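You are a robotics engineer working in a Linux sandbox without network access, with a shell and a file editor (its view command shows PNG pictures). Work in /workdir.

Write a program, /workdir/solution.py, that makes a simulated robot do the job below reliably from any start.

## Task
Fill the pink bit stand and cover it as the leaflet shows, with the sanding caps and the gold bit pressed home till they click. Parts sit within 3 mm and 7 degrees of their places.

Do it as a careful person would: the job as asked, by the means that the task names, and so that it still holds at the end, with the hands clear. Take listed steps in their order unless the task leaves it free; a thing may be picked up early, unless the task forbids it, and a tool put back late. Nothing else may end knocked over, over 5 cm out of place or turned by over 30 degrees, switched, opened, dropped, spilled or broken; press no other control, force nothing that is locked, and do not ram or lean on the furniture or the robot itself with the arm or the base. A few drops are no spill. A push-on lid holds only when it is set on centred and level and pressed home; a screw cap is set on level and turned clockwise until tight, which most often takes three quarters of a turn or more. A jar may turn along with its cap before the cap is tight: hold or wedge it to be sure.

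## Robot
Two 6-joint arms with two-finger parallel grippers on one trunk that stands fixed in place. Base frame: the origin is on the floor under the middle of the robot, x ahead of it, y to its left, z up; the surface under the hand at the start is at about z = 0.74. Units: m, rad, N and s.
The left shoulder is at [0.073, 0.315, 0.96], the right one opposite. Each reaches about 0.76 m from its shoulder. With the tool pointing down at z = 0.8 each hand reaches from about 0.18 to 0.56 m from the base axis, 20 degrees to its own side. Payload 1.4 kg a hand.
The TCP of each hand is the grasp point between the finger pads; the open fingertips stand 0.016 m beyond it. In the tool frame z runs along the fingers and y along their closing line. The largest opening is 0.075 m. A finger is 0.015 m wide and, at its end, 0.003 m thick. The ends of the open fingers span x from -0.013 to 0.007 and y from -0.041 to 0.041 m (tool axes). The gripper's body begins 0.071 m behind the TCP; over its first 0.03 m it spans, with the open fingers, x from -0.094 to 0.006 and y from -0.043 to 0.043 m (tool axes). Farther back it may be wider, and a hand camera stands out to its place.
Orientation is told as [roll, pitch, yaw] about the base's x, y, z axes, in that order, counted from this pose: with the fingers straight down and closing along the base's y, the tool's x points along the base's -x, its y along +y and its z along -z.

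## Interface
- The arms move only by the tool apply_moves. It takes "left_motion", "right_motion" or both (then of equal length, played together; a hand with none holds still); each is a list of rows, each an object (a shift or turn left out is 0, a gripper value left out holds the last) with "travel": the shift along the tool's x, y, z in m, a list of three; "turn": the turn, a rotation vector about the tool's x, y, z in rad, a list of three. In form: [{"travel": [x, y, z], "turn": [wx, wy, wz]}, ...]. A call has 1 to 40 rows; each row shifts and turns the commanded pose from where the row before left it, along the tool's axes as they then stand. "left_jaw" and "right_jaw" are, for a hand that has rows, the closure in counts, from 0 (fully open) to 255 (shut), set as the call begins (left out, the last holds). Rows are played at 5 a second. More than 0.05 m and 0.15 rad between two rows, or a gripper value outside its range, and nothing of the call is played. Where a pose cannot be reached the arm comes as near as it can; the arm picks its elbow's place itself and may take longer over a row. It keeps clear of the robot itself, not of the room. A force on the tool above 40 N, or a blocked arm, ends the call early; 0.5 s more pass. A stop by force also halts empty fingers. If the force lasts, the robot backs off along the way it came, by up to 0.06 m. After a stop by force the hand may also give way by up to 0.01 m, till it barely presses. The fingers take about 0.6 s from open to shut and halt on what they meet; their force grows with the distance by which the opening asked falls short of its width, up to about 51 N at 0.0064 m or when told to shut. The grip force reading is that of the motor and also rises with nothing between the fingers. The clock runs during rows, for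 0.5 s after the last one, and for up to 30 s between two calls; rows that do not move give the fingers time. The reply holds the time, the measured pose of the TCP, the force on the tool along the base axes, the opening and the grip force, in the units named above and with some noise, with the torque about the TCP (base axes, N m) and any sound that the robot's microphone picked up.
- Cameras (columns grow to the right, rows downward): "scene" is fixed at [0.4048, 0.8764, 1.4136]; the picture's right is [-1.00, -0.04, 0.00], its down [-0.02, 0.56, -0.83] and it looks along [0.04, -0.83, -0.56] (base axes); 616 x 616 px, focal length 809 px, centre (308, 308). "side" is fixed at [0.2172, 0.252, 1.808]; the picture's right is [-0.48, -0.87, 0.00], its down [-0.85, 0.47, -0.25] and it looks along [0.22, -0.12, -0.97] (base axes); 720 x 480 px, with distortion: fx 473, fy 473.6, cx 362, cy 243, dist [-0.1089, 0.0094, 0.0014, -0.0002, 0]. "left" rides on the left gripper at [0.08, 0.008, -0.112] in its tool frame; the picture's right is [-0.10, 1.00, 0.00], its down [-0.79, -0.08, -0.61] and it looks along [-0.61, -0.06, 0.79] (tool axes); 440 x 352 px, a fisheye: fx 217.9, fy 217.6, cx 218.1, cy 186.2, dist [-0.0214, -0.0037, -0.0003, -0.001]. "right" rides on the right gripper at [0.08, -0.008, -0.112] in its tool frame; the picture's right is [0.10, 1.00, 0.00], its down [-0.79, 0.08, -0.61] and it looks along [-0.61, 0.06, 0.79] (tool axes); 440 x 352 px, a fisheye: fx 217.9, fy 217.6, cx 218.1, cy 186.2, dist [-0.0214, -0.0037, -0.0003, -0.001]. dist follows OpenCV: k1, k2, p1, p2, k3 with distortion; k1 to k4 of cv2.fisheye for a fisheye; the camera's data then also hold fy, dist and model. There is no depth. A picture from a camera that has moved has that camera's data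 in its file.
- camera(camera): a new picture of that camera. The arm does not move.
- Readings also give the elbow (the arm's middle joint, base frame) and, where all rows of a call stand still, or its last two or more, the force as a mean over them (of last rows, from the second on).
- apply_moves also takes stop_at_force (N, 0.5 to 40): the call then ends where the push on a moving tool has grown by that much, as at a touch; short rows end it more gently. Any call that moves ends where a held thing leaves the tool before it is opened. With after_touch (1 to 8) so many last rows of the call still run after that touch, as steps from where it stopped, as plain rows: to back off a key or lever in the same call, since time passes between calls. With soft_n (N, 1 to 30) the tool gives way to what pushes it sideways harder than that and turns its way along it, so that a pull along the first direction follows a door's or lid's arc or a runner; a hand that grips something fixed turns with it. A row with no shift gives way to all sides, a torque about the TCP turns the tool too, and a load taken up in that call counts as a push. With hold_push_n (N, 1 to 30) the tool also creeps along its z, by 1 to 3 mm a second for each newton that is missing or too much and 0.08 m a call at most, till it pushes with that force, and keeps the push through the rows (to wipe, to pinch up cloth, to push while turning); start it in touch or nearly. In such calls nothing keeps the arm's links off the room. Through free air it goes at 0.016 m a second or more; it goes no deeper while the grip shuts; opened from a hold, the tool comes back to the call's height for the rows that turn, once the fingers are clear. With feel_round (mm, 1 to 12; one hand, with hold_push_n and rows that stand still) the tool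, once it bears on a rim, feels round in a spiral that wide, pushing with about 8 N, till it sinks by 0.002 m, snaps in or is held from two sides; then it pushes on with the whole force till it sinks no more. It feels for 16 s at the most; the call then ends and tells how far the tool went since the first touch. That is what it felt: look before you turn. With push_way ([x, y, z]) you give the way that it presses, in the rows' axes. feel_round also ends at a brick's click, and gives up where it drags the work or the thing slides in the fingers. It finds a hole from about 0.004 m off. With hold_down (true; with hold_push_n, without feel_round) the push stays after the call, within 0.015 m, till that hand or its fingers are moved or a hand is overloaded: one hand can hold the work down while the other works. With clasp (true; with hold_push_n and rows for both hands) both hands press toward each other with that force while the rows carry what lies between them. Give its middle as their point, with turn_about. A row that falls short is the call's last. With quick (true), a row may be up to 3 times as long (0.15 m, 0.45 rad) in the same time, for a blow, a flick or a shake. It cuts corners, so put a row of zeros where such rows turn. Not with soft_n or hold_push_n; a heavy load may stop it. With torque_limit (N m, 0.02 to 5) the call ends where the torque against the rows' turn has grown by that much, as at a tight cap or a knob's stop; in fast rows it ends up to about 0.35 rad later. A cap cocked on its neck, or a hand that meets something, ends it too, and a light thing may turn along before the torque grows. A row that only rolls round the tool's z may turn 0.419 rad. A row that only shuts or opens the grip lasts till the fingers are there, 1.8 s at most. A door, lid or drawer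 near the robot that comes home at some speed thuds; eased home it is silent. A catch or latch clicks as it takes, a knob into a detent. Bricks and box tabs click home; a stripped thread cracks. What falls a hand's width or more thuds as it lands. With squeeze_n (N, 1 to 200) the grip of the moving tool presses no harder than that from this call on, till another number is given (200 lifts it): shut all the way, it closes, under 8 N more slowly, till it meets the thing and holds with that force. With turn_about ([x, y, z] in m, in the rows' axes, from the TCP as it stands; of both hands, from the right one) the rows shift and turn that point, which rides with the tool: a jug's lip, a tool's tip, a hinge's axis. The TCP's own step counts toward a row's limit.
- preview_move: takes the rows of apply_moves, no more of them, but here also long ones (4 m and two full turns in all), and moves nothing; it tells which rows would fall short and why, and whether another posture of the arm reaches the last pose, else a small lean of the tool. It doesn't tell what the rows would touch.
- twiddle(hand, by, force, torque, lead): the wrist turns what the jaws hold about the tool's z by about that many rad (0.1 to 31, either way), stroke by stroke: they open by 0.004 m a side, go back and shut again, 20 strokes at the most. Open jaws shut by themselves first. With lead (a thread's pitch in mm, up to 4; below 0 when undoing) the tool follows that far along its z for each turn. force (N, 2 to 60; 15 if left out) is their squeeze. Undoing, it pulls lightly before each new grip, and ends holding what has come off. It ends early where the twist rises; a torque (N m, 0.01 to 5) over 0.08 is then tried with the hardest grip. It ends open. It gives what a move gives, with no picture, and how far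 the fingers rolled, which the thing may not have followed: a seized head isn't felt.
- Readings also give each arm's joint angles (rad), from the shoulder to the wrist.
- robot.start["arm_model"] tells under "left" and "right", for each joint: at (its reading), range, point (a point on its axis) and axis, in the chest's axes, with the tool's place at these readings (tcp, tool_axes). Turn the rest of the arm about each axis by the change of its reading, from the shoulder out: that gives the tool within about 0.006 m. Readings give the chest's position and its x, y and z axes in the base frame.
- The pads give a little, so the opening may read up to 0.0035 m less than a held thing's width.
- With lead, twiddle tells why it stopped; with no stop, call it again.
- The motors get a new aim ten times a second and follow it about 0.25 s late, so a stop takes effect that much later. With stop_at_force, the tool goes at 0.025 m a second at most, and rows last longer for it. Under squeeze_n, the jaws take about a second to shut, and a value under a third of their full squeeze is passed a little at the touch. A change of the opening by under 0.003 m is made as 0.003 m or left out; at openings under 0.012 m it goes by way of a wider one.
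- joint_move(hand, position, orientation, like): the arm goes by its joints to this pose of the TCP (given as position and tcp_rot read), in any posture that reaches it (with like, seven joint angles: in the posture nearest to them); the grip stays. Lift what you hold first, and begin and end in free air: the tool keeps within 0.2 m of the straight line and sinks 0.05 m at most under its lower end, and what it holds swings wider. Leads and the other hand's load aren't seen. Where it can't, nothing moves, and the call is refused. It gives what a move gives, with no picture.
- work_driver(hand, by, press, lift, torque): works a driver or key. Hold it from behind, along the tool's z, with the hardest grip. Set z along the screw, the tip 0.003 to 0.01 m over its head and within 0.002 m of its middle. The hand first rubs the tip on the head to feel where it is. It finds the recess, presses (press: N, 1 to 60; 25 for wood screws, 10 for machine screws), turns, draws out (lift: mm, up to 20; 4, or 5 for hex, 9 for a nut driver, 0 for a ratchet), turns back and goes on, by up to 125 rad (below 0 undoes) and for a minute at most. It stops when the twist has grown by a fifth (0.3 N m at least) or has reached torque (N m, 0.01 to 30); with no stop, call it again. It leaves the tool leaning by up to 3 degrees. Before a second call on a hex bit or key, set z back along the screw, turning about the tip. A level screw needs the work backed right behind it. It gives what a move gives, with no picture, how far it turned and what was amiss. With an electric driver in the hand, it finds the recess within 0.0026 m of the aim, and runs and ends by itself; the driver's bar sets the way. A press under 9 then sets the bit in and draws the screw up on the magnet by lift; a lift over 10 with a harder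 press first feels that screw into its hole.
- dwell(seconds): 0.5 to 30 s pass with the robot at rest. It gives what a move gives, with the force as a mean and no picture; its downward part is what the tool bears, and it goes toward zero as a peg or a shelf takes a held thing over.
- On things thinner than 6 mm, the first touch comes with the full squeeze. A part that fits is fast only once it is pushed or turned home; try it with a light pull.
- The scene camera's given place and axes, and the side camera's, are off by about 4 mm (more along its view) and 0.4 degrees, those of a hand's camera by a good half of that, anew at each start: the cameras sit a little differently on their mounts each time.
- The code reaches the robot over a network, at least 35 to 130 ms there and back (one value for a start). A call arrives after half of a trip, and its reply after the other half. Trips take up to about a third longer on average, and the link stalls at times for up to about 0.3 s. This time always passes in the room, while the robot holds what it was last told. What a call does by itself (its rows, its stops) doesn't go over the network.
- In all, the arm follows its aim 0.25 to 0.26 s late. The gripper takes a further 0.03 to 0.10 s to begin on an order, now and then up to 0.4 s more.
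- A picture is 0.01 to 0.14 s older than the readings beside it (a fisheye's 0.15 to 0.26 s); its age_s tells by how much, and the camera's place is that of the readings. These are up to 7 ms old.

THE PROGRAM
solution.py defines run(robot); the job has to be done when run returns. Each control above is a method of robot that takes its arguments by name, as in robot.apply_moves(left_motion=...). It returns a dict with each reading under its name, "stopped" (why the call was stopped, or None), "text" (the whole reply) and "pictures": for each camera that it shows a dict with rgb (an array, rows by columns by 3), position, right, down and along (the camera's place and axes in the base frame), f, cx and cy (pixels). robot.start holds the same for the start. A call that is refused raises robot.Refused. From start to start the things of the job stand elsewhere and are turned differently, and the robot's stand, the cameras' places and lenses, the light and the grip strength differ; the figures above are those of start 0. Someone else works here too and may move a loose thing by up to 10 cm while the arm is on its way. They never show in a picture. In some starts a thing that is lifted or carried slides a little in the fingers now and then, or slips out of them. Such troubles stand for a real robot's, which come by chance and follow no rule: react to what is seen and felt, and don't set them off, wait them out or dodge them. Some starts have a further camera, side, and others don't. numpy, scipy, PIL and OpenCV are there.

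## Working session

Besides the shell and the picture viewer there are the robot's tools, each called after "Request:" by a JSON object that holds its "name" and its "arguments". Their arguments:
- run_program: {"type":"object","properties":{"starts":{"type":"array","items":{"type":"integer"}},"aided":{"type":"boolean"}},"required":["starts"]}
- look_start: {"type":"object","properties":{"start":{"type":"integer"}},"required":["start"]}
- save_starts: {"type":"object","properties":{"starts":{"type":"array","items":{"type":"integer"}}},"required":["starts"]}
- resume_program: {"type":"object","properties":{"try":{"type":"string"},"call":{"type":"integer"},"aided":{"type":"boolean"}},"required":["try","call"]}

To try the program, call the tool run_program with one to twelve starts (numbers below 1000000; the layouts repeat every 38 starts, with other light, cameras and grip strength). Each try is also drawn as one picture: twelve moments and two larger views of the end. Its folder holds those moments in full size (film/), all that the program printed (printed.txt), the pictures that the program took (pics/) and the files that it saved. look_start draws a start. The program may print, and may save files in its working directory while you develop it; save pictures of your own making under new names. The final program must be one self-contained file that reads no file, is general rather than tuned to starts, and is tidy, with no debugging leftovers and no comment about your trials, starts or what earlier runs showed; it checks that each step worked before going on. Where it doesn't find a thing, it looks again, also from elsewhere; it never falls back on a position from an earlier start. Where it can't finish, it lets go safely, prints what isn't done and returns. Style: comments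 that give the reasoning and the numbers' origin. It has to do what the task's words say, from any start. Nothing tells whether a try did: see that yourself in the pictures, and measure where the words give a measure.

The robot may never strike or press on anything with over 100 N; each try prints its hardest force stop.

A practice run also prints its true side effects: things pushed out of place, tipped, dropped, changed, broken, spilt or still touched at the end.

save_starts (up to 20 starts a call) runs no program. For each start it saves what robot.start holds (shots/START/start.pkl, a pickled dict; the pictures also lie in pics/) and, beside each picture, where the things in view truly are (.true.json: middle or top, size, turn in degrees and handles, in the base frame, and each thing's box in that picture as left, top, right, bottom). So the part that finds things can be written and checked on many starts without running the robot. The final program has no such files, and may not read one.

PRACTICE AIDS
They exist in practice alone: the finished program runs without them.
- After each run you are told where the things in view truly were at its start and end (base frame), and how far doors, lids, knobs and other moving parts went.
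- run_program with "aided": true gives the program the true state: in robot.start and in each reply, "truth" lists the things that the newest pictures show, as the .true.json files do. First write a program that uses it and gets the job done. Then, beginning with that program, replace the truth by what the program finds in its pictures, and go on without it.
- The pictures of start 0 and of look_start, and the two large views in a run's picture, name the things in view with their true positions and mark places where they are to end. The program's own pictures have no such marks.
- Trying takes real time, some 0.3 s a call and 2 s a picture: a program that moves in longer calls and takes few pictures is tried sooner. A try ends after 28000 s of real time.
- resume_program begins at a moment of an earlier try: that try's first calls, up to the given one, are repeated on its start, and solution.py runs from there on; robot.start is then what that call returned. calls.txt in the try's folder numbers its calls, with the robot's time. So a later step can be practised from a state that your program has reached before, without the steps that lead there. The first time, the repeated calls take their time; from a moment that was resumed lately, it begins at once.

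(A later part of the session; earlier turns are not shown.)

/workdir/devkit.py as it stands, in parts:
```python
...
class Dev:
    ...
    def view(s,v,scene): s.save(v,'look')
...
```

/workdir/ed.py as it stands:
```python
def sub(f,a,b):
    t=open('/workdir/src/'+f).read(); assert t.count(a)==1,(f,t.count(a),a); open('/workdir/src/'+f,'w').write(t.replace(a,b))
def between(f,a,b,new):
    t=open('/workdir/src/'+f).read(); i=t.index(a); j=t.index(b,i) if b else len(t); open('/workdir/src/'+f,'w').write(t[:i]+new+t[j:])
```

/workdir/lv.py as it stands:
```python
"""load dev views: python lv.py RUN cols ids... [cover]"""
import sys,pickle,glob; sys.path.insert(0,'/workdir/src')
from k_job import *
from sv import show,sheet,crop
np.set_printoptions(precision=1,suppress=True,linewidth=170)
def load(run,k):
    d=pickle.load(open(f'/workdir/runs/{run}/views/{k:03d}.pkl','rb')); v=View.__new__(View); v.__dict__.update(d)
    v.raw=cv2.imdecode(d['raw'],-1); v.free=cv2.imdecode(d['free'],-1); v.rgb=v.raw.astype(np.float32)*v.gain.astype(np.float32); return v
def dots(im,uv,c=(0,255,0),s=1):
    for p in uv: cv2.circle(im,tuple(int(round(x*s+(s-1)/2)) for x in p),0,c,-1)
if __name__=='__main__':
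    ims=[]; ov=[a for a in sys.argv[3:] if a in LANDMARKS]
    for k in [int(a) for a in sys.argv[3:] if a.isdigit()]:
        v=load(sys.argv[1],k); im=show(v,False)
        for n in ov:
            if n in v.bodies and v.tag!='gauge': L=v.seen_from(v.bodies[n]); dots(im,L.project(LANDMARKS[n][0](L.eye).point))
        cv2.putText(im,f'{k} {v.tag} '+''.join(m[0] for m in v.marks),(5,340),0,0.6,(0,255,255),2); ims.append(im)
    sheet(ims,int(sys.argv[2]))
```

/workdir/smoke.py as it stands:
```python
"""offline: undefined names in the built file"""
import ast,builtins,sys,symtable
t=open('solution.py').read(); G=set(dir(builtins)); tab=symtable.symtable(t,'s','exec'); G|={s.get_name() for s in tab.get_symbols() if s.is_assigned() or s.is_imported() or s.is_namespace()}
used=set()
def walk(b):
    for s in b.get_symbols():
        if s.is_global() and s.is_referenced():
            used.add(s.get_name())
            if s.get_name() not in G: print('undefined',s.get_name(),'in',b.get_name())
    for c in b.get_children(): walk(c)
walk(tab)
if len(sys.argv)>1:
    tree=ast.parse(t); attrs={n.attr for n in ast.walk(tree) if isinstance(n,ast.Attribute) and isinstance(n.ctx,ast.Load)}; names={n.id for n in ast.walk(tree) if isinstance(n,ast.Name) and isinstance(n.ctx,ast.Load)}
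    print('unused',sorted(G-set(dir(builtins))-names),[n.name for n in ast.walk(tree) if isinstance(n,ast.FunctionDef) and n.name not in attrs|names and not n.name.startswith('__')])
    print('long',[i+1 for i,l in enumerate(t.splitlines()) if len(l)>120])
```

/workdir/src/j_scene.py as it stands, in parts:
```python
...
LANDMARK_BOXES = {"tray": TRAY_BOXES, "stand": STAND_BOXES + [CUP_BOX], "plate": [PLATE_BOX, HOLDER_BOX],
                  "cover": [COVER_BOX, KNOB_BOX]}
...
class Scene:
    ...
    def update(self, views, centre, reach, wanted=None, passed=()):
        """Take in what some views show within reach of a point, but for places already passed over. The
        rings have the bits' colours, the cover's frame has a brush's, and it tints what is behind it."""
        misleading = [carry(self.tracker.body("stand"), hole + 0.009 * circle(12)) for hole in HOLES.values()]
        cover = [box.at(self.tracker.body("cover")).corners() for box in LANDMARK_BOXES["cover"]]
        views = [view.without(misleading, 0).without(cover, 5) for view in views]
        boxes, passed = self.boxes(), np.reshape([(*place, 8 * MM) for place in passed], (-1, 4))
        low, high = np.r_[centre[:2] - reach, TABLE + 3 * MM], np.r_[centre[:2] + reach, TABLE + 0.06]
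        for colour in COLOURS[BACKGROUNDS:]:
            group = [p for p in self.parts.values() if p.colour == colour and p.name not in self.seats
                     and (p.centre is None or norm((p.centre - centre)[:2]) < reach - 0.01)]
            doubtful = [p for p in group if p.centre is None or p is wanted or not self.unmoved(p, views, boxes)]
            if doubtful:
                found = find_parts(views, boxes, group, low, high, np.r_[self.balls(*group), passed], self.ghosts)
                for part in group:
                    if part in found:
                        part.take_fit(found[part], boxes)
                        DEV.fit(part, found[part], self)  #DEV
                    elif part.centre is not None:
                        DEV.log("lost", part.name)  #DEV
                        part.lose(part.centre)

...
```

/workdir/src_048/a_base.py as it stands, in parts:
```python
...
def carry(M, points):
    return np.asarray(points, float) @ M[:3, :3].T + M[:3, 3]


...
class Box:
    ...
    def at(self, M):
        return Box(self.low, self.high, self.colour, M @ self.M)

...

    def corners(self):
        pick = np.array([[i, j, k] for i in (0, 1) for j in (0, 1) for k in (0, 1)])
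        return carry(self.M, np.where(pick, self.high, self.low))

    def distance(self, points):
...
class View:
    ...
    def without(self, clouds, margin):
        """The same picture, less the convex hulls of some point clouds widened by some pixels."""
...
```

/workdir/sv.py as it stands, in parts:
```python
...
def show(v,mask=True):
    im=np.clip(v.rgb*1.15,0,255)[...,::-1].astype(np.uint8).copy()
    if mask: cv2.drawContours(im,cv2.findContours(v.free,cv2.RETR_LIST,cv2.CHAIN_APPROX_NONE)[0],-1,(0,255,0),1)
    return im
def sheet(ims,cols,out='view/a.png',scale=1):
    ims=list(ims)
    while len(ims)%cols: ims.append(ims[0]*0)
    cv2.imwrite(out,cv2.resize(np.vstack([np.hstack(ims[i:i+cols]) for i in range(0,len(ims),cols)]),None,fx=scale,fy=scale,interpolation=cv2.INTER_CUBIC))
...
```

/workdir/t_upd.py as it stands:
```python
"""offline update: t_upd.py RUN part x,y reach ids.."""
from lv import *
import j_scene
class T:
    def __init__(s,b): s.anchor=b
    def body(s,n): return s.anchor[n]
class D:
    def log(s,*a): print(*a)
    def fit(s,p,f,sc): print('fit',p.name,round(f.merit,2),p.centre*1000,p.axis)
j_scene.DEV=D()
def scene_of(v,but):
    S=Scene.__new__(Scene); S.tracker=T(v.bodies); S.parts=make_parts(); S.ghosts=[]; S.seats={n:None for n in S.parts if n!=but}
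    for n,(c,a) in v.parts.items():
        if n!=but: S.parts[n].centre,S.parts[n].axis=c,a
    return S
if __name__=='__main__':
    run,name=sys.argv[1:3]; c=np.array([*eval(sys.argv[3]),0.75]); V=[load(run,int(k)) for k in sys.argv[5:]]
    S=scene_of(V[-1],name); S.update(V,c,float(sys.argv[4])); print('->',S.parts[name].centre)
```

```bash
cd /workdir && cat > /tmp/e.py <<'E'
from ed import *
sub('j_scene.py','''        cover = [box.at(self.tracker.body("cover")).corners() for box in LANDMARK_BOXES["cover"]]
        views = [view.without(misleading, 0).without(cover, 5) for view in views]
''','''        cover = [carry(self.tracker.body("cover"), box.lattice(9)) for box in LANDMARK_BOXES["cover"]]
        views = [view.without(misleading, 0).without(cover, 5) for view in views]
''')
sub('a_base.py','''    def corners(self):
        pick = np.array([[i, j, k] for i in (0, 1) for j in (0, 1) for k in (0, 1)])
        return carry(self.M, np.where(pick, self.high, self.low))
''','''    def corners(self, count=2):
        """With a higher count, so many points along each edge and all those between."""
        shares = np.indices((count,) * 3).reshape(3, -1).T / (count - 1)
        return carry(self.M, self.low + shares * (self.high - self.low))
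''')
sub('j_scene.py','''        cover = [carry(self.tracker.body("cover"), box.lattice(9)) for box in LANDMARK_BOXES["cover"]]
''','''        cover = [box.at(self.tracker.body("cover")).corners(9) for box in LANDMARK_BOXES["cover"]]
''')
E
PYTHONPATH=/workdir:$PYTHONPATH python /tmp/e.py; export OMP_NUM_THREADS=1
for ids in "243 244 245 246" "247 248 249" "290 291 292 293" "282 283 284"; do echo $ids; python t_upd.py 048_start1150 purple 0.45,-0.2 0.15 $ids; done; python t_upd.py 048_start1150 purple 0.5,0.0 0.15 236 237 238 239;  python t_upd.py 048_start1150 purple 0.5,0.0 0.15 240 241 242; python t_upd.py 048_start1150 purple 0.55,0.0 0.15 243 244 245 247 248
```

```text
243 244 245 246
-> None
247 248 249
-> None
290 291 292 293
-> None
282 283 284
-> None
fit purple 0.34 [545.2  19.9 746.6] [-0.6 -0.8  0.1]
-> [0.5 0.  0.7]
fit purple 0.39 [537.6  22.9 748.6] [ 0.9 -0.1 -0.5]
-> [0.5 0.  0.7]
-> None
```

```bash
cd /workdir && cat exp_h.py exp_h2.py; cat devkit.py; cat build.py
```

```text
# dev experiment: only the handpiece; it is let fall on its way, then looked at
STEPS[:]=[("handpiece",)]
_follow=Rig.follow
_rng=np.random.default_rng(DEV.start)
_state={'armed':False,'left':1}
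def follow(self,hand,path,pace=0.04,**o):
    job=DEV.job
    if _state['armed'] and _state['left'] and job.part is not None and job.part.name=='handpiece':
        _state['left']-=1; k=max(int(len(path)*_rng.uniform(0.1,0.9)),2)
        _follow(self,hand,path[:k],pace,hold=0)
        DEV.log('LET FALL',k,len(path),self.pose(hand)[:3,3]*1000)
        try: _follow(self,hand,path[k-1:k+3],pace,jaw=0.026,hold=3)
        except Setback: pass
        self.shut(hand,FIRM); raise Setback('let fall')
    _follow(self,hand,path,pace,**o)
Rig.follow=follow
_over=Job.over_goal
def over_goal(self):
    _state['armed']=True; _over(self)
Job.over_goal=over_goal
def work(self):
    self.scene.survey(); attempt(self.install,self.parts['handpiece']); self.get_clear(); sc=self.scene
    near=self.parts['handpiece'].last; DEV.log('LAST',near*1000)
    for h in HANDS: sc.stow(h)
    sc.scan(near,4,(0.2,0.23,0.26)); self.rig.robot.camera(camera='scene'); t=DEV.true('handpiece'); DEV.log('TRUE',t[0]*1000,t[1],t[2])
    sc.scan(t[0],4,(0.18,0.2,0.23))
Job.work=work
"""dev only: logging object DEV, given the solution's globals"""
import os,pickle,time,copy,traceback,numpy as np,cv2
np.set_printoptions(precision=1,suppress=True,linewidth=200)
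def key(n): return n.replace(' polisher','').replace(' brush bit','').replace(' felt bit','').replace('sanding ','').replace('drill ','').replace('clear dust ','').replace('bit ','')
class Spy:
    def __init__(s,robot,D): s.r=robot; s.D=D; s.Refused=robot.Refused; s.start=robot.start; s.n=0; s.note(robot.start)
    def note(s,r):
        if r.get('time_s',0)>s.D.cap: s.D.log('!!!!! SETBACK DEV CAP'); raise SystemExit
        for t in r.get('truth',[]): s.D.T[key(t['name'])]=t; s.D.Tn[key(t['name'])]=s.n
        odd=[l for l in r.get('text','').splitlines() if l.startswith(('heard','stopped'))]
        if 'out of reach' in r.get('text',''): s.D.log('   <<<',[l[:400] for l in r['text'].splitlines() if 'reach' in l])
        if odd or r.get('stopped'): s.D.log('   <<',s.n,odd,r.get('stopped'))
        return r
    def camera(s,camera): s.n+=1; return s.note(s.r.camera(camera=camera))
    def apply_moves(s,**k): s.n+=1; return s.note(s.r.apply_moves(**k))
    def dwell(s,**k): s.n+=1; return s.note(s.r.dwell(**k))
class Dev:
    def __init__(s,G):
        s.cap=3900; s.G=G; s.f=open('log.txt','a'); s.T={}; s.Tn={}; s.k=0; s.X=None; s.job=None; os.makedirs('views',exist_ok=True)
        s.start=int(os.getcwd().split('start')[-1]) if 'start' in os.getcwd() else -1
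    def wrap(s,robot): s.spy=Spy(robot,s); s.T0=dict(s.T); return s.spy
    def log(s,*a):
        a=[round(float(x),2) if isinstance(x,(float,np.floating)) else x for x in a]
        print(*a,file=s.f,flush=True)
    def save(s,v,tag,**extra):
        rig=s.job.rig; d=dict(v.__dict__); d.pop('rgb'); d['shared']={}; d['raw']=cv2.imencode('.png',v.raw)[1]; d['free']=cv2.imencode('.png',v.free)[1]
        d.update(gain=rig.gain[v.camera].copy(),poses={h:rig.pose(h) for h in rig.q},openings={h:rig.opening(h) for h in rig.q},bodies={n:rig.tracker.body(n) for n in rig.tracker.anchor},
                 tag=tag,truth=dict(s.T),X=s.world(),call=s.spy.n,parts={n:(p.centre,p.axis) for n,p in s.job.parts.items()},**extra)
        s.k+=1; pickle.dump(d,open(f'views/{s.k:03d}.pkl','wb')); s.log(f'  [v{s.k} {tag} {v.camera[0]} {"".join(m[0] for m in v.marks)} call {s.spy.n}]')
    def view(s,v,scene): s.save(v,'look')
    def snap(s,hand,tag,scene): s.save(s.job.rig.picture(hand),tag)
    def world(s):
        G=s.G; T=s.job.tracker
        if 'stand' in s.T and 'stand' in T.anchor and (s.X is None or s.k<16):
            st=s.T['stand']; S=T.body('stand')
            c=[G['flat_frame'](*st['centre'][:2],st['yaw']*G['DEG']+k*np.pi)@G['frame'](None,(-0.0243,0,0)) for k in (0,1)]
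            St=min(c,key=lambda M:G['gap'](M,S)[1]); s.X=G['flat_frame'](S[0,3],S[1,3],np.arctan2(S[1,0],S[0,0]))@G['inverse'](St)
        return s.X
    def true(s,name):
        if name not in s.T or s.world() is None: return None
        t=s.T[name]; y=np.radians(t['yaw']+90); tl=np.radians(t['tilt'])
        return s.G['carry'](s.X,t['centre']),s.X[:3,:3]@np.array([np.cos(y)*np.sin(tl),np.sin(y)*np.sin(tl),np.cos(tl)]),t
    def fit(s,part,fit,scene):
        t=s.true(part.name); e=''
        if t: e=f'err {(part.point(part.length/2)-t[0])*1000} tilt {t[2]["tilt"]}'
        s.log('  fit',part.name,f'm{fit.merit:.2f}',(part.centre*1000).round().astype(int).tolist(),part.axis.round(2).tolist(),e)
    def plan(s,tag,part,p):
        if p.pose is None: return s.log(tag,part.name,'none')
        s.log(tag,part.name,p.hand,f'risk {p.risk:.2f} slant {s.G["slant_of"](p.held)*57.3:.0f} w {p.width*1000:.1f} open {p.opening*1000:.0f} z',p.pose[:3,2].round(2).tolist(),'foot',p.held[:3,3]*1000,'h',s.G['height_of_hand'](p.pose[None],p.opening)*1000)
    def gauge(s,view,fits,grip,width):
        if view is None: return s.log('  gauge: no fingers')
        s.save(view,'gauge',expected=grip.held,width=width,fits=[(a,M,p.name) for a,M,p in fits])
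        for a,M,p in fits: s.log('  gauge',p.name,round(a,2),'foot shift',(M[:3,3]-grip.held[:3,3])*1000,'swing',round((s.G['slant_of'](M)-s.G['slant_of'](grip.held))*57.3))
    def truth(s,part,job,foot): return ''
    def cover(s,tag,job):
        t=s.true('cover'); C=job.tracker.body('cover'); e=''
        if t: e=f'err {(s.G["carry"](C,(0,0,0.0375))-t[0])*1000} yaw {(np.degrees(np.arctan2(C[1,0],C[0,0])-np.arctan2(s.X[1,0],s.X[0,0]))-t[2]["yaw"]+90)%180-90:.1f} tilt {np.degrees(s.G["angle"](C[:3,2],(0,0,1))):.1f}/{t[2]["tilt"]}'
        s.log('  cover',tag,(C[:3,3]*1000).round(1).tolist(),e)
    def draw(s,job,ahead,drawn,tray):
        rig=job.rig; h=job.grip.hand; t=s.T.get(job.part.name,{}); G=s.G
        s.log('draw t',round(rig.reply['time_s']),'ahead',round(ahead*1000,1),'drawn',round(drawn*1000,1),'F',rig.reply[h+'_contact_force'],'pin',rig.push(G['OTHER'][h]),'op',rig.opening(h)*1000,'tilt',np.degrees(G['angle'](tray[:3,2],(0,0,1))),'true',t.get('centre'),t.get('tilt'),'ref',s.T.get('small mandrel',{}).get('centre'))
    def aim(s,rig,hand):
        d,a=s.G['gap'](rig.aim[hand],rig.arms[hand].read_pose(rig.q[hand]))
        if d>0.02 or a>0.09: s.log('  aim off',hand,round(d*1000),round(a*57.3,1))
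import sys,glob,re
mode=sys.argv[1]; text=''
for f in sorted(glob.glob('/workdir/src/[a-z]_*.py')):
    t=open(f).read(); t=re.sub(r'^from [a-z]_\w+ import \*\n','',t,flags=re.M); text+=t
text=re.sub(r'\n{4,}','\n\n\n',text)
if mode=='final':
    text=''.join(l for l in text.splitlines(True) if '#DEV' not in l); assert 'DEV' not in text
else:
    text+='''

import sys; sys.path.insert(0,'/workdir')
import devkit,traceback,time
DEV=devkit.Dev(globals())
_run=run
def run(robot):
    t0=time.process_time()
    try: _run(DEV.wrap(robot))
    except SystemExit: pass
    except Exception: DEV.log(traceback.format_exc()); print(traceback.format_exc()[-200:])
    print('t',round(DEV.job.rig.reply['time_s']),'cpu',round(time.process_time()-t0),'calls',DEV.spy.n,'views',DEV.k)
'''+''.join(a+'\n' for a in sys.argv[2:])
open('/workdir/solution.py','w').write(text); compile(text,'s','exec'); print(len(text.splitlines()),'lines')
```

```bash
cd /workdir && python build.py dev "$(cat exp_h.py exp_h2.py)" && python smoke.py x
```

```text
3037 lines
unused ['_'] []
long [1132, 2348, 2362, 2570, 2576, 2706, 2864, 3035]
```

Request:
{"name": "run_program", "arguments": {"starts": [0,3,5,8,11,14,17,20,23,26], "aided": true}}

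```text
start 0: the program ran to its end; ended at 188 s after 81 calls; force stops 0; side effects: none; picture: runs/049_start0/film.png
truly, at the start (base frame, m): bit stand middle [0.443, 0.093, 0.765], turned -1.0 degrees; orange polisher middle [0.497, 0.296, 0.767], turned -113.0 degrees; blue polisher middle [0.522, 0.288, 0.769], turned -90.0 degrees; green polisher middle [0.561, 0.182, 0.746], turned 166.0 degrees; yellow polisher middle [0.427, 0.305, 0.747], turned -155.0 degrees; pink polisher middle [0.573, 0.3, 0.746], turned 165.0 degrees; white polisher middle [0.563, 0.233, 0.746], turned -2.0 degrees; small mandrel middle [0.522, 0.224, 0.765], turned -90.0 degrees; medium mandrel middle [0.383, 0.268, 0.746], turned -136.0 degrees; large mandrel middle [0.561, 0.27, 0.75], turned 101.0 degrees; purple brush bit middle [0.522, 0.256, 0.767], turned -90.0 degrees; red felt bit middle [0.458, 0.224, 0.766], turned -90.0 degrees; drill handpiece middle [0.576, -0.154, 0.799], turned -90.0 degrees; clear dust cover middle [0.517, -0.259, 0.783], turned -169.0 degrees; small sanding cap middle [0.422, 0.19, 0.751], turned 180.0 degrees; medium sanding cap middle [0.422, 0.28, 0.755], turned -90.0 degrees
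truly, at the end (base frame, m): bit stand middle [0.443, 0.093, 0.765], turned -1.0 degrees; orange polisher middle [0.497, 0.296, 0.767], turned -113.0 degrees; blue polisher middle [0.522, 0.288, 0.769], turned -90.0 degrees; green polisher middle [0.561, 0.182, 0.746], turned 166.0 degrees; yellow polisher middle [0.427, 0.305, 0.747], turned -155.0 degrees; pink polisher middle [0.573, 0.3, 0.746], turned 165.0 degrees; white polisher middle [0.563, 0.233, 0.746], turned -2.0 degrees; small mandrel middle [0.522, 0.224, 0.765], turned -90.0 degrees; medium mandrel middle [0.383, 0.268, 0.746], turned -136.0 degrees; large mandrel middle [0.561, 0.27, 0.75], turned 101.0 degrees; purple brush bit middle [0.522, 0.256, 0.767], turned -90.0 degrees; red felt bit middle [0.458, 0.224, 0.766], turned -90.0 degrees; drill handpiece middle [0.57, -0.073, 0.751], turned 157.0 degrees; clear dust cover middle [0.517, -0.259, 0.783], turned -169.0 degrees; small sanding cap middle [0.422, 0.19, 0.751], turned 180.0 degrees; medium sanding cap middle [0.422, 0.28, 0.755], turned -90.0 degrees
Setback: let fall
Not done: handpiece
t 188 cpu 16 calls 81 views 29

start 3: the program ran to its end; ended at 173 s after 79 calls; force stops 0; side effects: none; picture: runs/049_start3/film.png
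truly, at the start (base frame, m): bit stand middle [0.462, -0.069, 0.765], turned 18.0 degrees; orange polisher middle [0.468, 0.25, 0.766], turned 67.0 degrees; blue polisher middle [0.522, 0.238, 0.769], turned -90.0 degrees; green polisher middle [0.458, 0.142, 0.767], turned -90.0 degrees; yellow polisher middle [0.537, 0.114, 0.746], turned -94.0 degrees; pink polisher middle [0.522, 0.142, 0.769], turned -90.0 degrees; white polisher middle [0.546, 0.217, 0.752], turned 170.0 degrees; small mandrel middle [0.522, 0.174, 0.765], turned -90.0 degrees; medium mandrel middle [0.458, 0.206, 0.767], turned -90.0 degrees; large mandrel middle [0.378, 0.11, 0.748], turned 22.0 degrees; purple brush bit middle [0.449, 0.305, 0.746], turned -98.0 degrees; red felt bit middle [0.458, 0.174, 0.766], turned -90.0 degrees; drill handpiece middle [0.581, -0.23, 0.799], turned -86.0 degrees; clear dust cover middle [0.452, -0.259, 0.783], turned -151.0 degrees; small sanding cap middle [0.546, 0.176, 0.751], turned 45.0 degrees; medium sanding cap middle [0.422, 0.23, 0.755], turned -90.0 degrees
truly, at the end (base frame, m): bit stand middle [0.462, -0.069, 0.765], turned 18.0 degrees; orange polisher middle [0.468, 0.25, 0.766], turned 67.0 degrees; blue polisher middle [0.522, 0.238, 0.769], turned -90.0 degrees; green polisher middle [0.458, 0.142, 0.767], turned -90.0 degrees; yellow polisher middle [0.537, 0.114, 0.746], turned -94.0 degrees; pink polisher middle [0.522, 0.142, 0.769], turned -90.0 degrees; white polisher middle [0.546, 0.217, 0.752], turned 170.0 degrees; small mandrel middle [0.522, 0.174, 0.765], turned -90.0 degrees; medium mandrel middle [0.458, 0.206, 0.767], turned -90.0 degrees; large mandrel middle [0.378, 0.11, 0.748], turned 22.0 degrees;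 purple brush bit middle [0.449, 0.305, 0.746], turned -98.0 degrees; red felt bit middle [0.458, 0.174, 0.766], turned -90.0 degrees; drill handpiece middle [0.58, -0.231, 0.799], turned -80.0 degrees; clear dust cover middle [0.452, -0.259, 0.783], turned -151.0 degrees; small sanding cap middle [0.546, 0.176, 0.751], turned 45.0 degrees; medium sanding cap middle [0.422, 0.23, 0.755], turned -90.0 degrees
Setback: let fall
Not done: handpiece
t 173 cpu 13 calls 79 views 29

start 5: the program ran to its end; ended at 181 s after 82 calls; force stops 0; side effects: none; picture: runs/049_start5/film.png
truly, at the start (base frame, m): bit stand middle [0.48, -0.067, 0.765], turned 172.0 degrees; orange polisher middle [0.436, 0.275, 0.746], turned -111.0 degrees; blue polisher middle [0.449, 0.117, 0.746], turned 63.0 degrees; green polisher middle [0.557, 0.134, 0.752], turned -159.0 degrees; yellow polisher middle [0.557, 0.177, 0.747], turned 60.0 degrees; pink polisher middle [0.522, 0.142, 0.769], turned -90.0 degrees; white polisher middle [0.458, 0.238, 0.767], turned -90.0 degrees; small mandrel middle [0.522, 0.174, 0.765], turned -90.0 degrees; medium mandrel middle [0.458, 0.206, 0.767], turned -90.0 degrees; large mandrel middle [0.578, 0.249, 0.748], turned -177.0 degrees; purple brush bit middle [0.499, 0.197, 0.767], turned 27.0 degrees; red felt bit middle [0.405, 0.129, 0.747], turned -38.0 degrees; drill handpiece middle [0.569, -0.23, 0.799], turned -76.0 degrees; clear dust cover middle [0.464, -0.332, 0.782], turned 96.0 degrees; small sanding cap middle [0.479, 0.114, 0.745], turned -118.0 degrees; medium sanding cap middle [0.422, 0.23, 0.755], turned -90.0 degrees
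truly, at the end (base frame, m): bit stand middle [0.48, -0.067, 0.765], turned 172.0 degrees; orange polisher middle [0.436, 0.275, 0.746], turned -111.0 degrees; blue polisher middle [0.449, 0.117, 0.746], turned 63.0 degrees; green polisher middle [0.557, 0.134, 0.752], turned -159.0 degrees; yellow polisher middle [0.557, 0.177, 0.747], turned 60.0 degrees; pink polisher middle [0.522, 0.142, 0.769], turned -90.0 degrees; white polisher middle [0.458, 0.238, 0.767], turned -90.0 degrees; small mandrel middle [0.522, 0.174, 0.765], turned -90.0 degrees; medium mandrel middle [0.458, 0.206, 0.767], turned -90.0 degrees; large mandrel middle [0.578, 0.249, 0.748], turned -177.0 degrees; purple brush bit middle [0.499, 0.197, 0.767], turned 27.0 degrees; red felt bit middle [0.405, 0.129, 0.747], turned -38.0 degrees; drill handpiece middle [0.488, -0.128, 0.749], turned 98.0 degrees; clear dust cover middle [0.464, -0.332, 0.782], turned 96.0 degrees; small sanding cap middle [0.479, 0.114, 0.745], turned -118.0 degrees; medium sanding cap middle [0.422, 0.23, 0.755], turned -90.0 degrees
Setback: let fall
Not done: handpiece
t 181 cpu 13 calls 82 views 29

start 8: the program ran to its end; ended at 190 s after 82 calls; force stops 0; side effects: none; picture: runs/049_start8/film.png
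truly, at the start (base frame, m): bit stand middle [0.456, -0.027, 0.765], turned -89.0 degrees; orange polisher middle [0.49, 0.174, 0.767], turned -90.0 degrees; blue polisher middle [0.522, 0.238, 0.769], turned -90.0 degrees; green polisher middle [0.458, 0.142, 0.767], turned -90.0 degrees; yellow polisher middle [0.561, 0.203, 0.752], turned -74.0 degrees; pink polisher middle [0.462, 0.265, 0.746], turned 77.0 degrees; white polisher middle [0.458, 0.238, 0.767], turned -90.0 degrees; small mandrel middle [0.522, 0.174, 0.765], turned -90.0 degrees; medium mandrel middle [0.415, 0.254, 0.747], turned 161.0 degrees; large mandrel middle [0.565, 0.264, 0.748], turned 4.0 degrees; purple brush bit middle [0.439, 0.201, 0.768], turned 138.0 degrees; red felt bit middle [0.458, 0.174, 0.766], turned -90.0 degrees; drill handpiece middle [0.575, -0.235, 0.799], turned -90.0 degrees; clear dust cover middle [0.442, -0.321, 0.783], turned 74.0 degrees; small sanding cap middle [0.546, 0.117, 0.745], turned 119.0 degrees; medium sanding cap middle [0.376, 0.153, 0.746], turned -120.0 degrees
truly, at the end (base frame, m): bit stand middle [0.456, -0.027, 0.765], turned -89.0 degrees; orange polisher middle [0.49, 0.174, 0.767], turned -90.0 degrees; blue polisher middle [0.522, 0.238, 0.769], turned -90.0 degrees; green polisher middle [0.458, 0.142, 0.767], turned -90.0 degrees; yellow polisher middle [0.561, 0.203, 0.752], turned -74.0 degrees; pink polisher middle [0.462, 0.265, 0.746], turned 77.0 degrees; white polisher middle [0.458, 0.238, 0.767], turned -90.0 degrees; small mandrel middle [0.522, 0.174, 0.765], turned -90.0 degrees; medium mandrel middle [0.415, 0.254, 0.747], turned 161.0 degrees; large mandrel middle [0.565, 0.264, 0.748], turned 4.0 degrees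; purple brush bit middle [0.439, 0.201, 0.768], turned 138.0 degrees; red felt bit middle [0.458, 0.174, 0.766], turned -90.0 degrees; drill handpiece middle [0.546, -0.266, 0.755], turned 174.0 degrees; clear dust cover middle [0.442, -0.321, 0.783], turned 74.0 degrees; small sanding cap middle [0.546, 0.117, 0.745], turned 119.0 degrees; medium sanding cap middle [0.376, 0.153, 0.746], turned -120.0 degrees
Setback: let fall
Not done: handpiece
t 190 cpu 13 calls 82 views 29

start 11: the program ran to its end; ended at 174 s after 80 calls; force stops 0; side effects: none; picture: runs/049_start11/film.png
truly, at the start (base frame, m): bit stand middle [0.455, -0.09, 0.765], turned -90.0 degrees; orange polisher middle [0.55, 0.245, 0.746], turned 74.0 degrees; blue polisher middle [0.522, 0.188, 0.769], turned -90.0 degrees; green polisher middle [0.432, 0.214, 0.746], turned 85.0 degrees; yellow polisher middle [0.405, 0.21, 0.747], turned -143.0 degrees; pink polisher middle [0.604, 0.102, 0.746], turned 35.0 degrees; white polisher middle [0.458, 0.188, 0.767], turned -90.0 degrees; small mandrel middle [0.522, 0.124, 0.765], turned -90.0 degrees; medium mandrel middle [0.458, 0.156, 0.767], turned -90.0 degrees; large mandrel middle [0.591, 0.174, 0.748], turned 7.0 degrees; purple brush bit middle [0.409, 0.067, 0.746], turned -106.0 degrees; red felt bit middle [0.458, 0.124, 0.766], turned -90.0 degrees; drill handpiece middle [0.575, -0.285, 0.799], turned -90.0 degrees; clear dust cover middle [0.459, -0.39, 0.783], turned 132.0 degrees; small sanding cap middle [0.422, 0.1, 0.753], turned -90.0 degrees; medium sanding cap middle [0.422, 0.18, 0.755], turned -90.0 degrees
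truly, at the end (base frame, m): bit stand middle [0.455, -0.09, 0.765], turned -90.0 degrees; orange polisher middle [0.55, 0.245, 0.746], turned 74.0 degrees; blue polisher middle [0.522, 0.188, 0.769], turned -90.0 degrees; green polisher middle [0.432, 0.214, 0.746], turned 85.0 degrees; yellow polisher middle [0.405, 0.21, 0.747], turned -143.0 degrees; pink polisher middle [0.604, 0.102, 0.746], turned 35.0 degrees; white polisher middle [0.458, 0.188, 0.767], turned -90.0 degrees; small mandrel middle [0.522, 0.124, 0.765], turned -90.0 degrees; medium mandrel middle [0.458, 0.156, 0.767], turned -90.0 degrees; large mandrel middle [0.591, 0.174, 0.748], turned 7.0 degrees; purple brush bit middle [0.409, 0.067, 0.746], turned -106.0 degrees; red felt bit middle [0.458, 0.124, 0.766], turned -90.0 degrees; drill handpiece middle [0.647, -0.27, 0.749], turned 176.0 degrees; clear dust cover middle [0.459, -0.39, 0.783], turned 132.0 degrees; small sanding cap middle [0.422, 0.1, 0.753], turned -90.0 degrees; medium sanding cap middle [0.422, 0.18, 0.755], turned -90.0 degrees
Setback: let fall
Not done: handpiece
t 174 cpu 13 calls 80 views 29

start 14: the program ran to its end; ended at 176 s after 83 calls; force stops 0; side effects: none; picture: runs/049_start14/film.png
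truly, at the start (base frame, m): bit stand middle [0.485, -0.003, 0.765], turned -10.0 degrees; orange polisher middle [0.621, 0.25, 0.745], turned 148.0 degrees; blue polisher middle [0.507, 0.159, 0.746], turned -77.0 degrees; green polisher middle [0.616, 0.208, 0.746], turned 178.0 degrees; yellow polisher middle [0.435, 0.137, 0.746], turned 80.0 degrees; pink polisher middle [0.614, 0.292, 0.746], turned 137.0 degrees; white polisher middle [0.538, 0.259, 0.767], turned -163.0 degrees; small mandrel middle [0.572, 0.224, 0.765], turned -90.0 degrees; medium mandrel middle [0.508, 0.256, 0.767], turned -90.0 degrees; large mandrel middle [0.571, 0.172, 0.764], turned -107.0 degrees; purple brush bit middle [0.458, 0.309, 0.747], turned -136.0 degrees; red felt bit middle [0.5, 0.359, 0.746], turned -77.0 degrees; drill handpiece middle [0.623, -0.19, 0.799], turned -87.0 degrees; clear dust cover middle [0.544, -0.254, 0.783], turned -87.0 degrees; small sanding cap middle [0.485, 0.238, 0.751], turned 2.0 degrees; medium sanding cap middle [0.472, 0.28, 0.755], turned -90.0 degrees
truly, at the end (base frame, m): bit stand middle [0.485, -0.003, 0.765], turned -10.0 degrees; orange polisher middle [0.621, 0.25, 0.745], turned 148.0 degrees; blue polisher middle [0.507, 0.159, 0.746], turned -77.0 degrees; green polisher middle [0.616, 0.208, 0.746], turned 178.0 degrees; yellow polisher middle [0.435, 0.137, 0.746], turned 80.0 degrees; pink polisher middle [0.614, 0.292, 0.746], turned 137.0 degrees; white polisher middle [0.538, 0.259, 0.767], turned -163.0 degrees; small mandrel middle [0.572, 0.224, 0.765], turned -90.0 degrees; medium mandrel middle [0.508, 0.256, 0.767], turned -90.0 degrees; large mandrel middle [0.571, 0.172, 0.764], turned -107.0 degrees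; purple brush bit middle [0.458, 0.309, 0.747], turned -136.0 degrees; red felt bit middle [0.5, 0.359, 0.746], turned -77.0 degrees; drill handpiece middle [0.657, -0.097, 0.749], turned 66.0 degrees; clear dust cover middle [0.544, -0.254, 0.783], turned -87.0 degrees; small sanding cap middle [0.485, 0.238, 0.751], turned 2.0 degrees; medium sanding cap middle [0.472, 0.28, 0.755], turned -90.0 degrees
Setback: let fall
Not done: handpiece
t 176 cpu 14 calls 83 views 29

start 17: the program ran to its end; ended at 189 s after 83 calls; force stops 0; side effects: none; picture: runs/049_start17/film.png
truly, at the start (base frame, m): bit stand middle [0.472, -0.006, 0.765], turned 143.0 degrees; orange polisher middle [0.609, 0.229, 0.747], turned 34.0 degrees; blue polisher middle [0.612, 0.186, 0.747], turned 43.0 degrees; green polisher middle [0.545, 0.168, 0.746], turned 86.0 degrees; yellow polisher middle [0.6, 0.271, 0.752], turned 158.0 degrees; pink polisher middle [0.446, 0.188, 0.746], turned -43.0 degrees; white polisher middle [0.465, 0.31, 0.752], turned -49.0 degrees; small mandrel middle [0.572, 0.224, 0.765], turned -90.0 degrees; medium mandrel middle [0.508, 0.256, 0.767], turned -90.0 degrees; large mandrel middle [0.616, 0.304, 0.753], turned -71.0 degrees; purple brush bit middle [0.572, 0.256, 0.767], turned -90.0 degrees; red felt bit middle [0.508, 0.224, 0.766], turned -90.0 degrees; drill handpiece middle [0.625, -0.185, 0.799], turned -90.0 degrees; clear dust cover middle [0.469, -0.265, 0.782], turned -25.0 degrees; small sanding cap middle [0.472, 0.2, 0.753], turned -90.0 degrees; medium sanding cap middle [0.475, 0.174, 0.752], turned 130.0 degrees
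truly, at the end (base frame, m): bit stand middle [0.472, -0.006, 0.765], turned 143.0 degrees; orange polisher middle [0.609, 0.229, 0.747], turned 34.0 degrees; blue polisher middle [0.612, 0.186, 0.747], turned 43.0 degrees; green polisher middle [0.545, 0.168, 0.746], turned 86.0 degrees; yellow polisher middle [0.6, 0.271, 0.752], turned 158.0 degrees; pink polisher middle [0.446, 0.188, 0.746], turned -43.0 degrees; white polisher middle [0.465, 0.31, 0.752], turned -49.0 degrees; small mandrel middle [0.572, 0.224, 0.765], turned -90.0 degrees; medium mandrel middle [0.508, 0.256, 0.767], turned -90.0 degrees; large mandrel middle [0.616, 0.304, 0.753], turned -71.0 degrees; purple brush bit middle [0.572, 0.256, 0.767], turned -90.0 degrees; red felt bit middle [0.508, 0.224, 0.766], turned -90.0 degrees; drill handpiece middle [0.441, 0.027, 0.815], turned -74.0 degrees; clear dust cover middle [0.469, -0.265, 0.782], turned -25.0 degrees; small sanding cap middle [0.472, 0.2, 0.753], turned -90.0 degrees; medium sanding cap middle [0.475, 0.174, 0.752], turned 130.0 degrees
Setback: let fall
Not done: handpiece
t 189 cpu 16 calls 83 views 29

start 20: the program ran to its end; ended at 182 s after 83 calls; force stops 0; side effects: none; picture: runs/049_start20/film.png
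truly, at the start (base frame, m): bit stand middle [0.435, -0.049, 0.765], turned 0.0 degrees; orange polisher middle [0.566, 0.232, 0.752], turned -105.0 degrees; blue polisher middle [0.522, 0.238, 0.769], turned -90.0 degrees; green polisher middle [0.464, 0.083, 0.746], turned -81.0 degrees; yellow polisher middle [0.515, 0.079, 0.746], turned -102.0 degrees; pink polisher middle [0.566, 0.136, 0.746], turned -18.0 degrees; white polisher middle [0.458, 0.238, 0.767], turned -90.0 degrees; small mandrel middle [0.522, 0.174, 0.765], turned -90.0 degrees; medium mandrel middle [0.454, 0.19, 0.768], turned 118.0 degrees; large mandrel middle [0.426, 0.257, 0.754], turned -35.0 degrees; purple brush bit middle [0.522, 0.206, 0.767], turned -90.0 degrees; red felt bit middle [0.403, 0.181, 0.752], turned 117.0 degrees; drill handpiece middle [0.576, -0.249, 0.799], turned -87.0 degrees; clear dust cover middle [0.434, -0.335, 0.782], turned 132.0 degrees; small sanding cap middle [0.555, 0.256, 0.751], turned -12.0 degrees; medium sanding cap middle [0.422, 0.23, 0.755], turned -90.0 degrees
truly, at the end (base frame, m): bit stand middle [0.435, -0.049, 0.765], turned 0.0 degrees; orange polisher middle [0.566, 0.232, 0.752], turned -105.0 degrees; blue polisher middle [0.522, 0.238, 0.769], turned -90.0 degrees; green polisher middle [0.464, 0.083, 0.746], turned -81.0 degrees; yellow polisher middle [0.515, 0.079, 0.746], turned -102.0 degrees; pink polisher middle [0.566, 0.136, 0.746], turned -18.0 degrees; white polisher middle [0.458, 0.238, 0.767], turned -90.0 degrees; small mandrel middle [0.522, 0.174, 0.765], turned -90.0 degrees; medium mandrel middle [0.454, 0.19, 0.768], turned 118.0 degrees; large mandrel middle [0.426, 0.257, 0.754], turned -35.0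 degrees; purple brush bit middle [0.522, 0.206, 0.767], turned -90.0 degrees; red felt bit middle [0.403, 0.181, 0.752], turned 117.0 degrees; drill handpiece middle [0.602, -0.147, 0.749], turned -176.0 degrees; clear dust cover middle [0.434, -0.335, 0.782], turned 132.0 degrees; small sanding cap middle [0.555, 0.256, 0.751], turned -12.0 degrees; medium sanding cap middle [0.422, 0.23, 0.755], turned -90.0 degrees
Setback: let fall
Not done: handpiece
t 182 cpu 14 calls 83 views 29

start 23: the program ran to its end; ended at 184 s after 82 calls; force stops 0; side effects: none; picture: runs/049_start23/film.png
truly, at the start (base frame, m): bit stand middle [0.499, -0.08, 0.765], turned -9.0 degrees; orange polisher middle [0.49, 0.174, 0.767], turned -90.0 degrees; blue polisher middle [0.582, 0.182, 0.746], turned 86.0 degrees; green polisher middle [0.341, 0.28, 0.746], turned 101.0 degrees; yellow polisher middle [0.55, 0.031, 0.746], turned -71.0 degrees; pink polisher middle [0.447, 0.267, 0.746], turned 110.0 degrees; white polisher middle [0.458, 0.238, 0.767], turned -90.0 degrees; small mandrel middle [0.522, 0.174, 0.765], turned -90.0 degrees; medium mandrel middle [0.558, 0.221, 0.747], turned 70.0 degrees; large mandrel middle [0.527, 0.263, 0.766], turned 172.0 degrees; purple brush bit middle [0.568, 0.147, 0.746], turned 0.0 degrees; red felt bit middle [0.458, 0.174, 0.766], turned -90.0 degrees; drill handpiece middle [0.58, -0.228, 0.799], turned -85.0 degrees; clear dust cover middle [0.491, -0.324, 0.783], turned -76.0 degrees; small sanding cap middle [0.422, 0.15, 0.753], turned -90.0 degrees; medium sanding cap middle [0.388, 0.2, 0.746], turned 148.0 degrees
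truly, at the end (base frame, m): bit stand middle [0.499, -0.08, 0.765], turned -9.0 degrees; orange polisher middle [0.49, 0.174, 0.767], turned -90.0 degrees; blue polisher middle [0.582, 0.182, 0.746], turned 86.0 degrees; green polisher middle [0.341, 0.28, 0.746], turned 101.0 degrees; yellow polisher middle [0.55, 0.031, 0.746], turned -71.0 degrees; pink polisher middle [0.447, 0.267, 0.746], turned 110.0 degrees; white polisher middle [0.458, 0.238, 0.767], turned -90.0 degrees; small mandrel middle [0.522, 0.174, 0.765], turned -90.0 degrees; medium mandrel middle [0.558, 0.221, 0.747], turned 70.0 degrees; large mandrel middle [0.527, 0.263, 0.766], turned 172.0 degrees; purple brush bit middle [0.568, 0.147, 0.746], turned 0.0 degrees; red felt bit middle [0.458, 0.174, 0.766], turned -90.0 degrees; drill handpiece middle [0.638, -0.191, 0.749], turned 1.0 degrees; clear dust cover middle [0.491, -0.324, 0.783], turned -76.0 degrees; small sanding cap middle [0.422, 0.15, 0.753], turned -90.0 degrees; medium sanding cap middle [0.388, 0.2, 0.746], turned 148.0 degrees
Setback: let fall
Not done: handpiece
t 184 cpu 15 calls 82 views 29

start 26: the program ran to its end; ended at 178 s after 83 calls; force stops 0; side effects: none; picture: runs/049_start26/film.png
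truly, at the start (base frame, m): bit stand middle [0.489, -0.076, 0.765], turned -151.0 degrees; orange polisher middle [0.398, 0.135, 0.746], turned 0.0 degrees; blue polisher middle [0.522, 0.238, 0.77], turned -90.0 degrees; green polisher middle [0.558, 0.166, 0.747], turned 45.0 degrees; yellow polisher middle [0.397, 0.218, 0.746], turned -171.0 degrees; pink polisher middle [0.553, 0.097, 0.746], turned -15.0 degrees; white polisher middle [0.449, 0.115, 0.746], turned 79.0 degrees; small mandrel middle [0.522, 0.174, 0.765], turned -90.0 degrees; medium mandrel middle [0.558, 0.206, 0.752], turned -41.0 degrees; large mandrel middle [0.466, 0.246, 0.769], turned 121.0 degrees; purple brush bit middle [0.522, 0.206, 0.767], turned -90.0 degrees; red felt bit middle [0.458, 0.174, 0.766], turned -90.0 degrees; drill handpiece middle [0.575, -0.235, 0.799], turned -90.0 degrees; clear dust cover middle [0.47, -0.335, 0.783], turned 107.0 degrees; small sanding cap middle [0.422, 0.15, 0.753], turned -90.0 degrees; medium sanding cap middle [0.426, 0.253, 0.752], turned 66.0 degrees
truly, at the end (base frame, m): bit stand middle [0.489, -0.076, 0.765], turned -151.0 degrees; orange polisher middle [0.398, 0.135, 0.746], turned 0.0 degrees; blue polisher middle [0.522, 0.238, 0.77], turned -90.0 degrees; green polisher middle [0.558, 0.166, 0.747], turned 45.0 degrees; yellow polisher middle [0.397, 0.218, 0.746], turned -171.0 degrees; pink polisher middle [0.553, 0.097, 0.746], turned -15.0 degrees; white polisher middle [0.449, 0.115, 0.746], turned 79.0 degrees; small mandrel middle [0.522, 0.174, 0.765], turned -90.0 degrees; medium mandrel middle [0.558, 0.206, 0.752], turned -41.0 degrees; large mandrel middle [0.466, 0.246, 0.769], turned 121.0 degrees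; purple brush bit middle [0.522, 0.206, 0.767], turned -90.0 degrees; red felt bit middle [0.458, 0.174, 0.766], turned -90.0 degrees; drill handpiece middle [0.511, -0.172, 0.793], turned -84.0 degrees; clear dust cover middle [0.47, -0.335, 0.783], turned 107.0 degrees; small sanding cap middle [0.422, 0.15, 0.753], turned -90.0 degrees; medium sanding cap middle [0.426, 0.253, 0.752], turned 66.0 degrees
Setback: let fall
Not done: handpiece
t 178 cpu 16 calls 83 views 29
```

```bash
cd /workdir; for s in 0 5 8 11 14 17 20 23 26; do echo $s $(grep -E "TRUE|LAST" runs/049_start$s/log.txt | cut -c1-200); done; cat > hv.py <<'E'
from lv import *
ims=[]
for s in (0,5,8,11,14,17,20,23,26):
    run=f'049_start{s}'
    for k in (22,23,26,27):
        v=load(run,k); im=show(v,False); cv2.putText(im,f'{s} {k}',(5,340),0,0.6,(0,255,255),2); ims.append(im)
sheet(ims[:16],4)
E
OMP_NUM_THREADS=1 python hv.py
```

```text
0 LAST [564.6 30.8 750. ] TRUE [572.7 -78.4 751. ] [-0.4 -0.9 0. ] {'name': 'drill handpiece', 'centre': [0.57, -0.073, 0.751], 'size': [0.02, 0.02, 0.106], 'yaw': 157.0, 'tilt': 88, 'foot_top_z': [0.738, 0.764]}
5 LAST [394.7 -59.7 750. ] TRUE [434.2 -77.7 815. ] [0. 0. 1.] {'name': 'drill handpiece', 'centre': [0.432, -0.083, 0.815], 'size': [0.02, 0.02, 0.106], 'yaw': -22.0, 'tilt': 0, 'foot_top_z': [0.762, 0.868]}
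8 LAST [ 511.3 -186.3 750. ] TRUE [ 540.3 -214.3 799. ] [0. 0. 1.] {'name': 'drill handpiece', 'centre': [0.549, -0.205, 0.799], 'size': [0.02, 0.02, 0.106], 'yaw': -92.0, 'tilt': 0, 'foot_top_z': [0.746, 0.852]}
11 LAST [ 552.8 -257.5 750. ] TRUE [ 652.7 -266.4 749. ] [-0. -1. -0.] {'name': 'drill handpiece', 'centre': [0.647, -0.27, 0.749], 'size': [0.02, 0.02, 0.106], 'yaw': 176.0, 'tilt': 91, 'foot_top_z': [0.736, 0.763]}
14 LAST [579. -25.1 750. ] TRUE [ 653. -100.5 749. ] [-0.9 0.4 -0. ] {'name': 'drill handpiece', 'centre': [0.657, -0.097, 0.749], 'size': [0.02, 0.02, 0.106], 'yaw': 66.0, 'tilt': 91, 'foot_top_z': [0.736, 0.762]}
17 LAST [386.8 55. 750. ] TRUE [442.3 30.5 815. ] [0. 0. 1.] {'name': 'drill handpiece', 'centre': [0.441, 0.027, 0.815], 'size': [0.02, 0.02, 0.106], 'yaw': -74.0, 'tilt': 0, 'foot_top_z': [0.762, 0.868]}
20 LAST [ 542.9 -173.4 750. ] TRUE [ 580. -156.9 749. ] [ 0. -1. -0.] {'name': 'drill handpiece', 'centre': [0.602, -0.147, 0.749], 'size': [0.02, 0.02, 0.106], 'yaw': -176.0, 'tilt': 91, 'foot_top_z': [0.736, 0.762]}
23 LAST [ 587.6 -118.5 750. ] TRUE [ 623.3 -203.2 749. ] [ 0. 1. -0.] {'name': 'drill handpiece', 'centre': [0.638, -0.191, 0.749], 'size': [0.02, 0.02, 0.106], 'yaw': 1.0, 'tilt': 91, 'foot_top_z': [0.736, 0.761]}
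26 LAST [ 471.5 -164.6 750. ] TRUE [ 504.8 -175.5 793. ] [0. 0. 1.] {'name': 'drill handpiece', 'centre': [0.511, -0.172, 0.793], 'size': [0.02, 0.02, 0.106], 'yaw': -84.0, 'tilt': 0, 'foot_top_z': [0.74, 0.846]}
```

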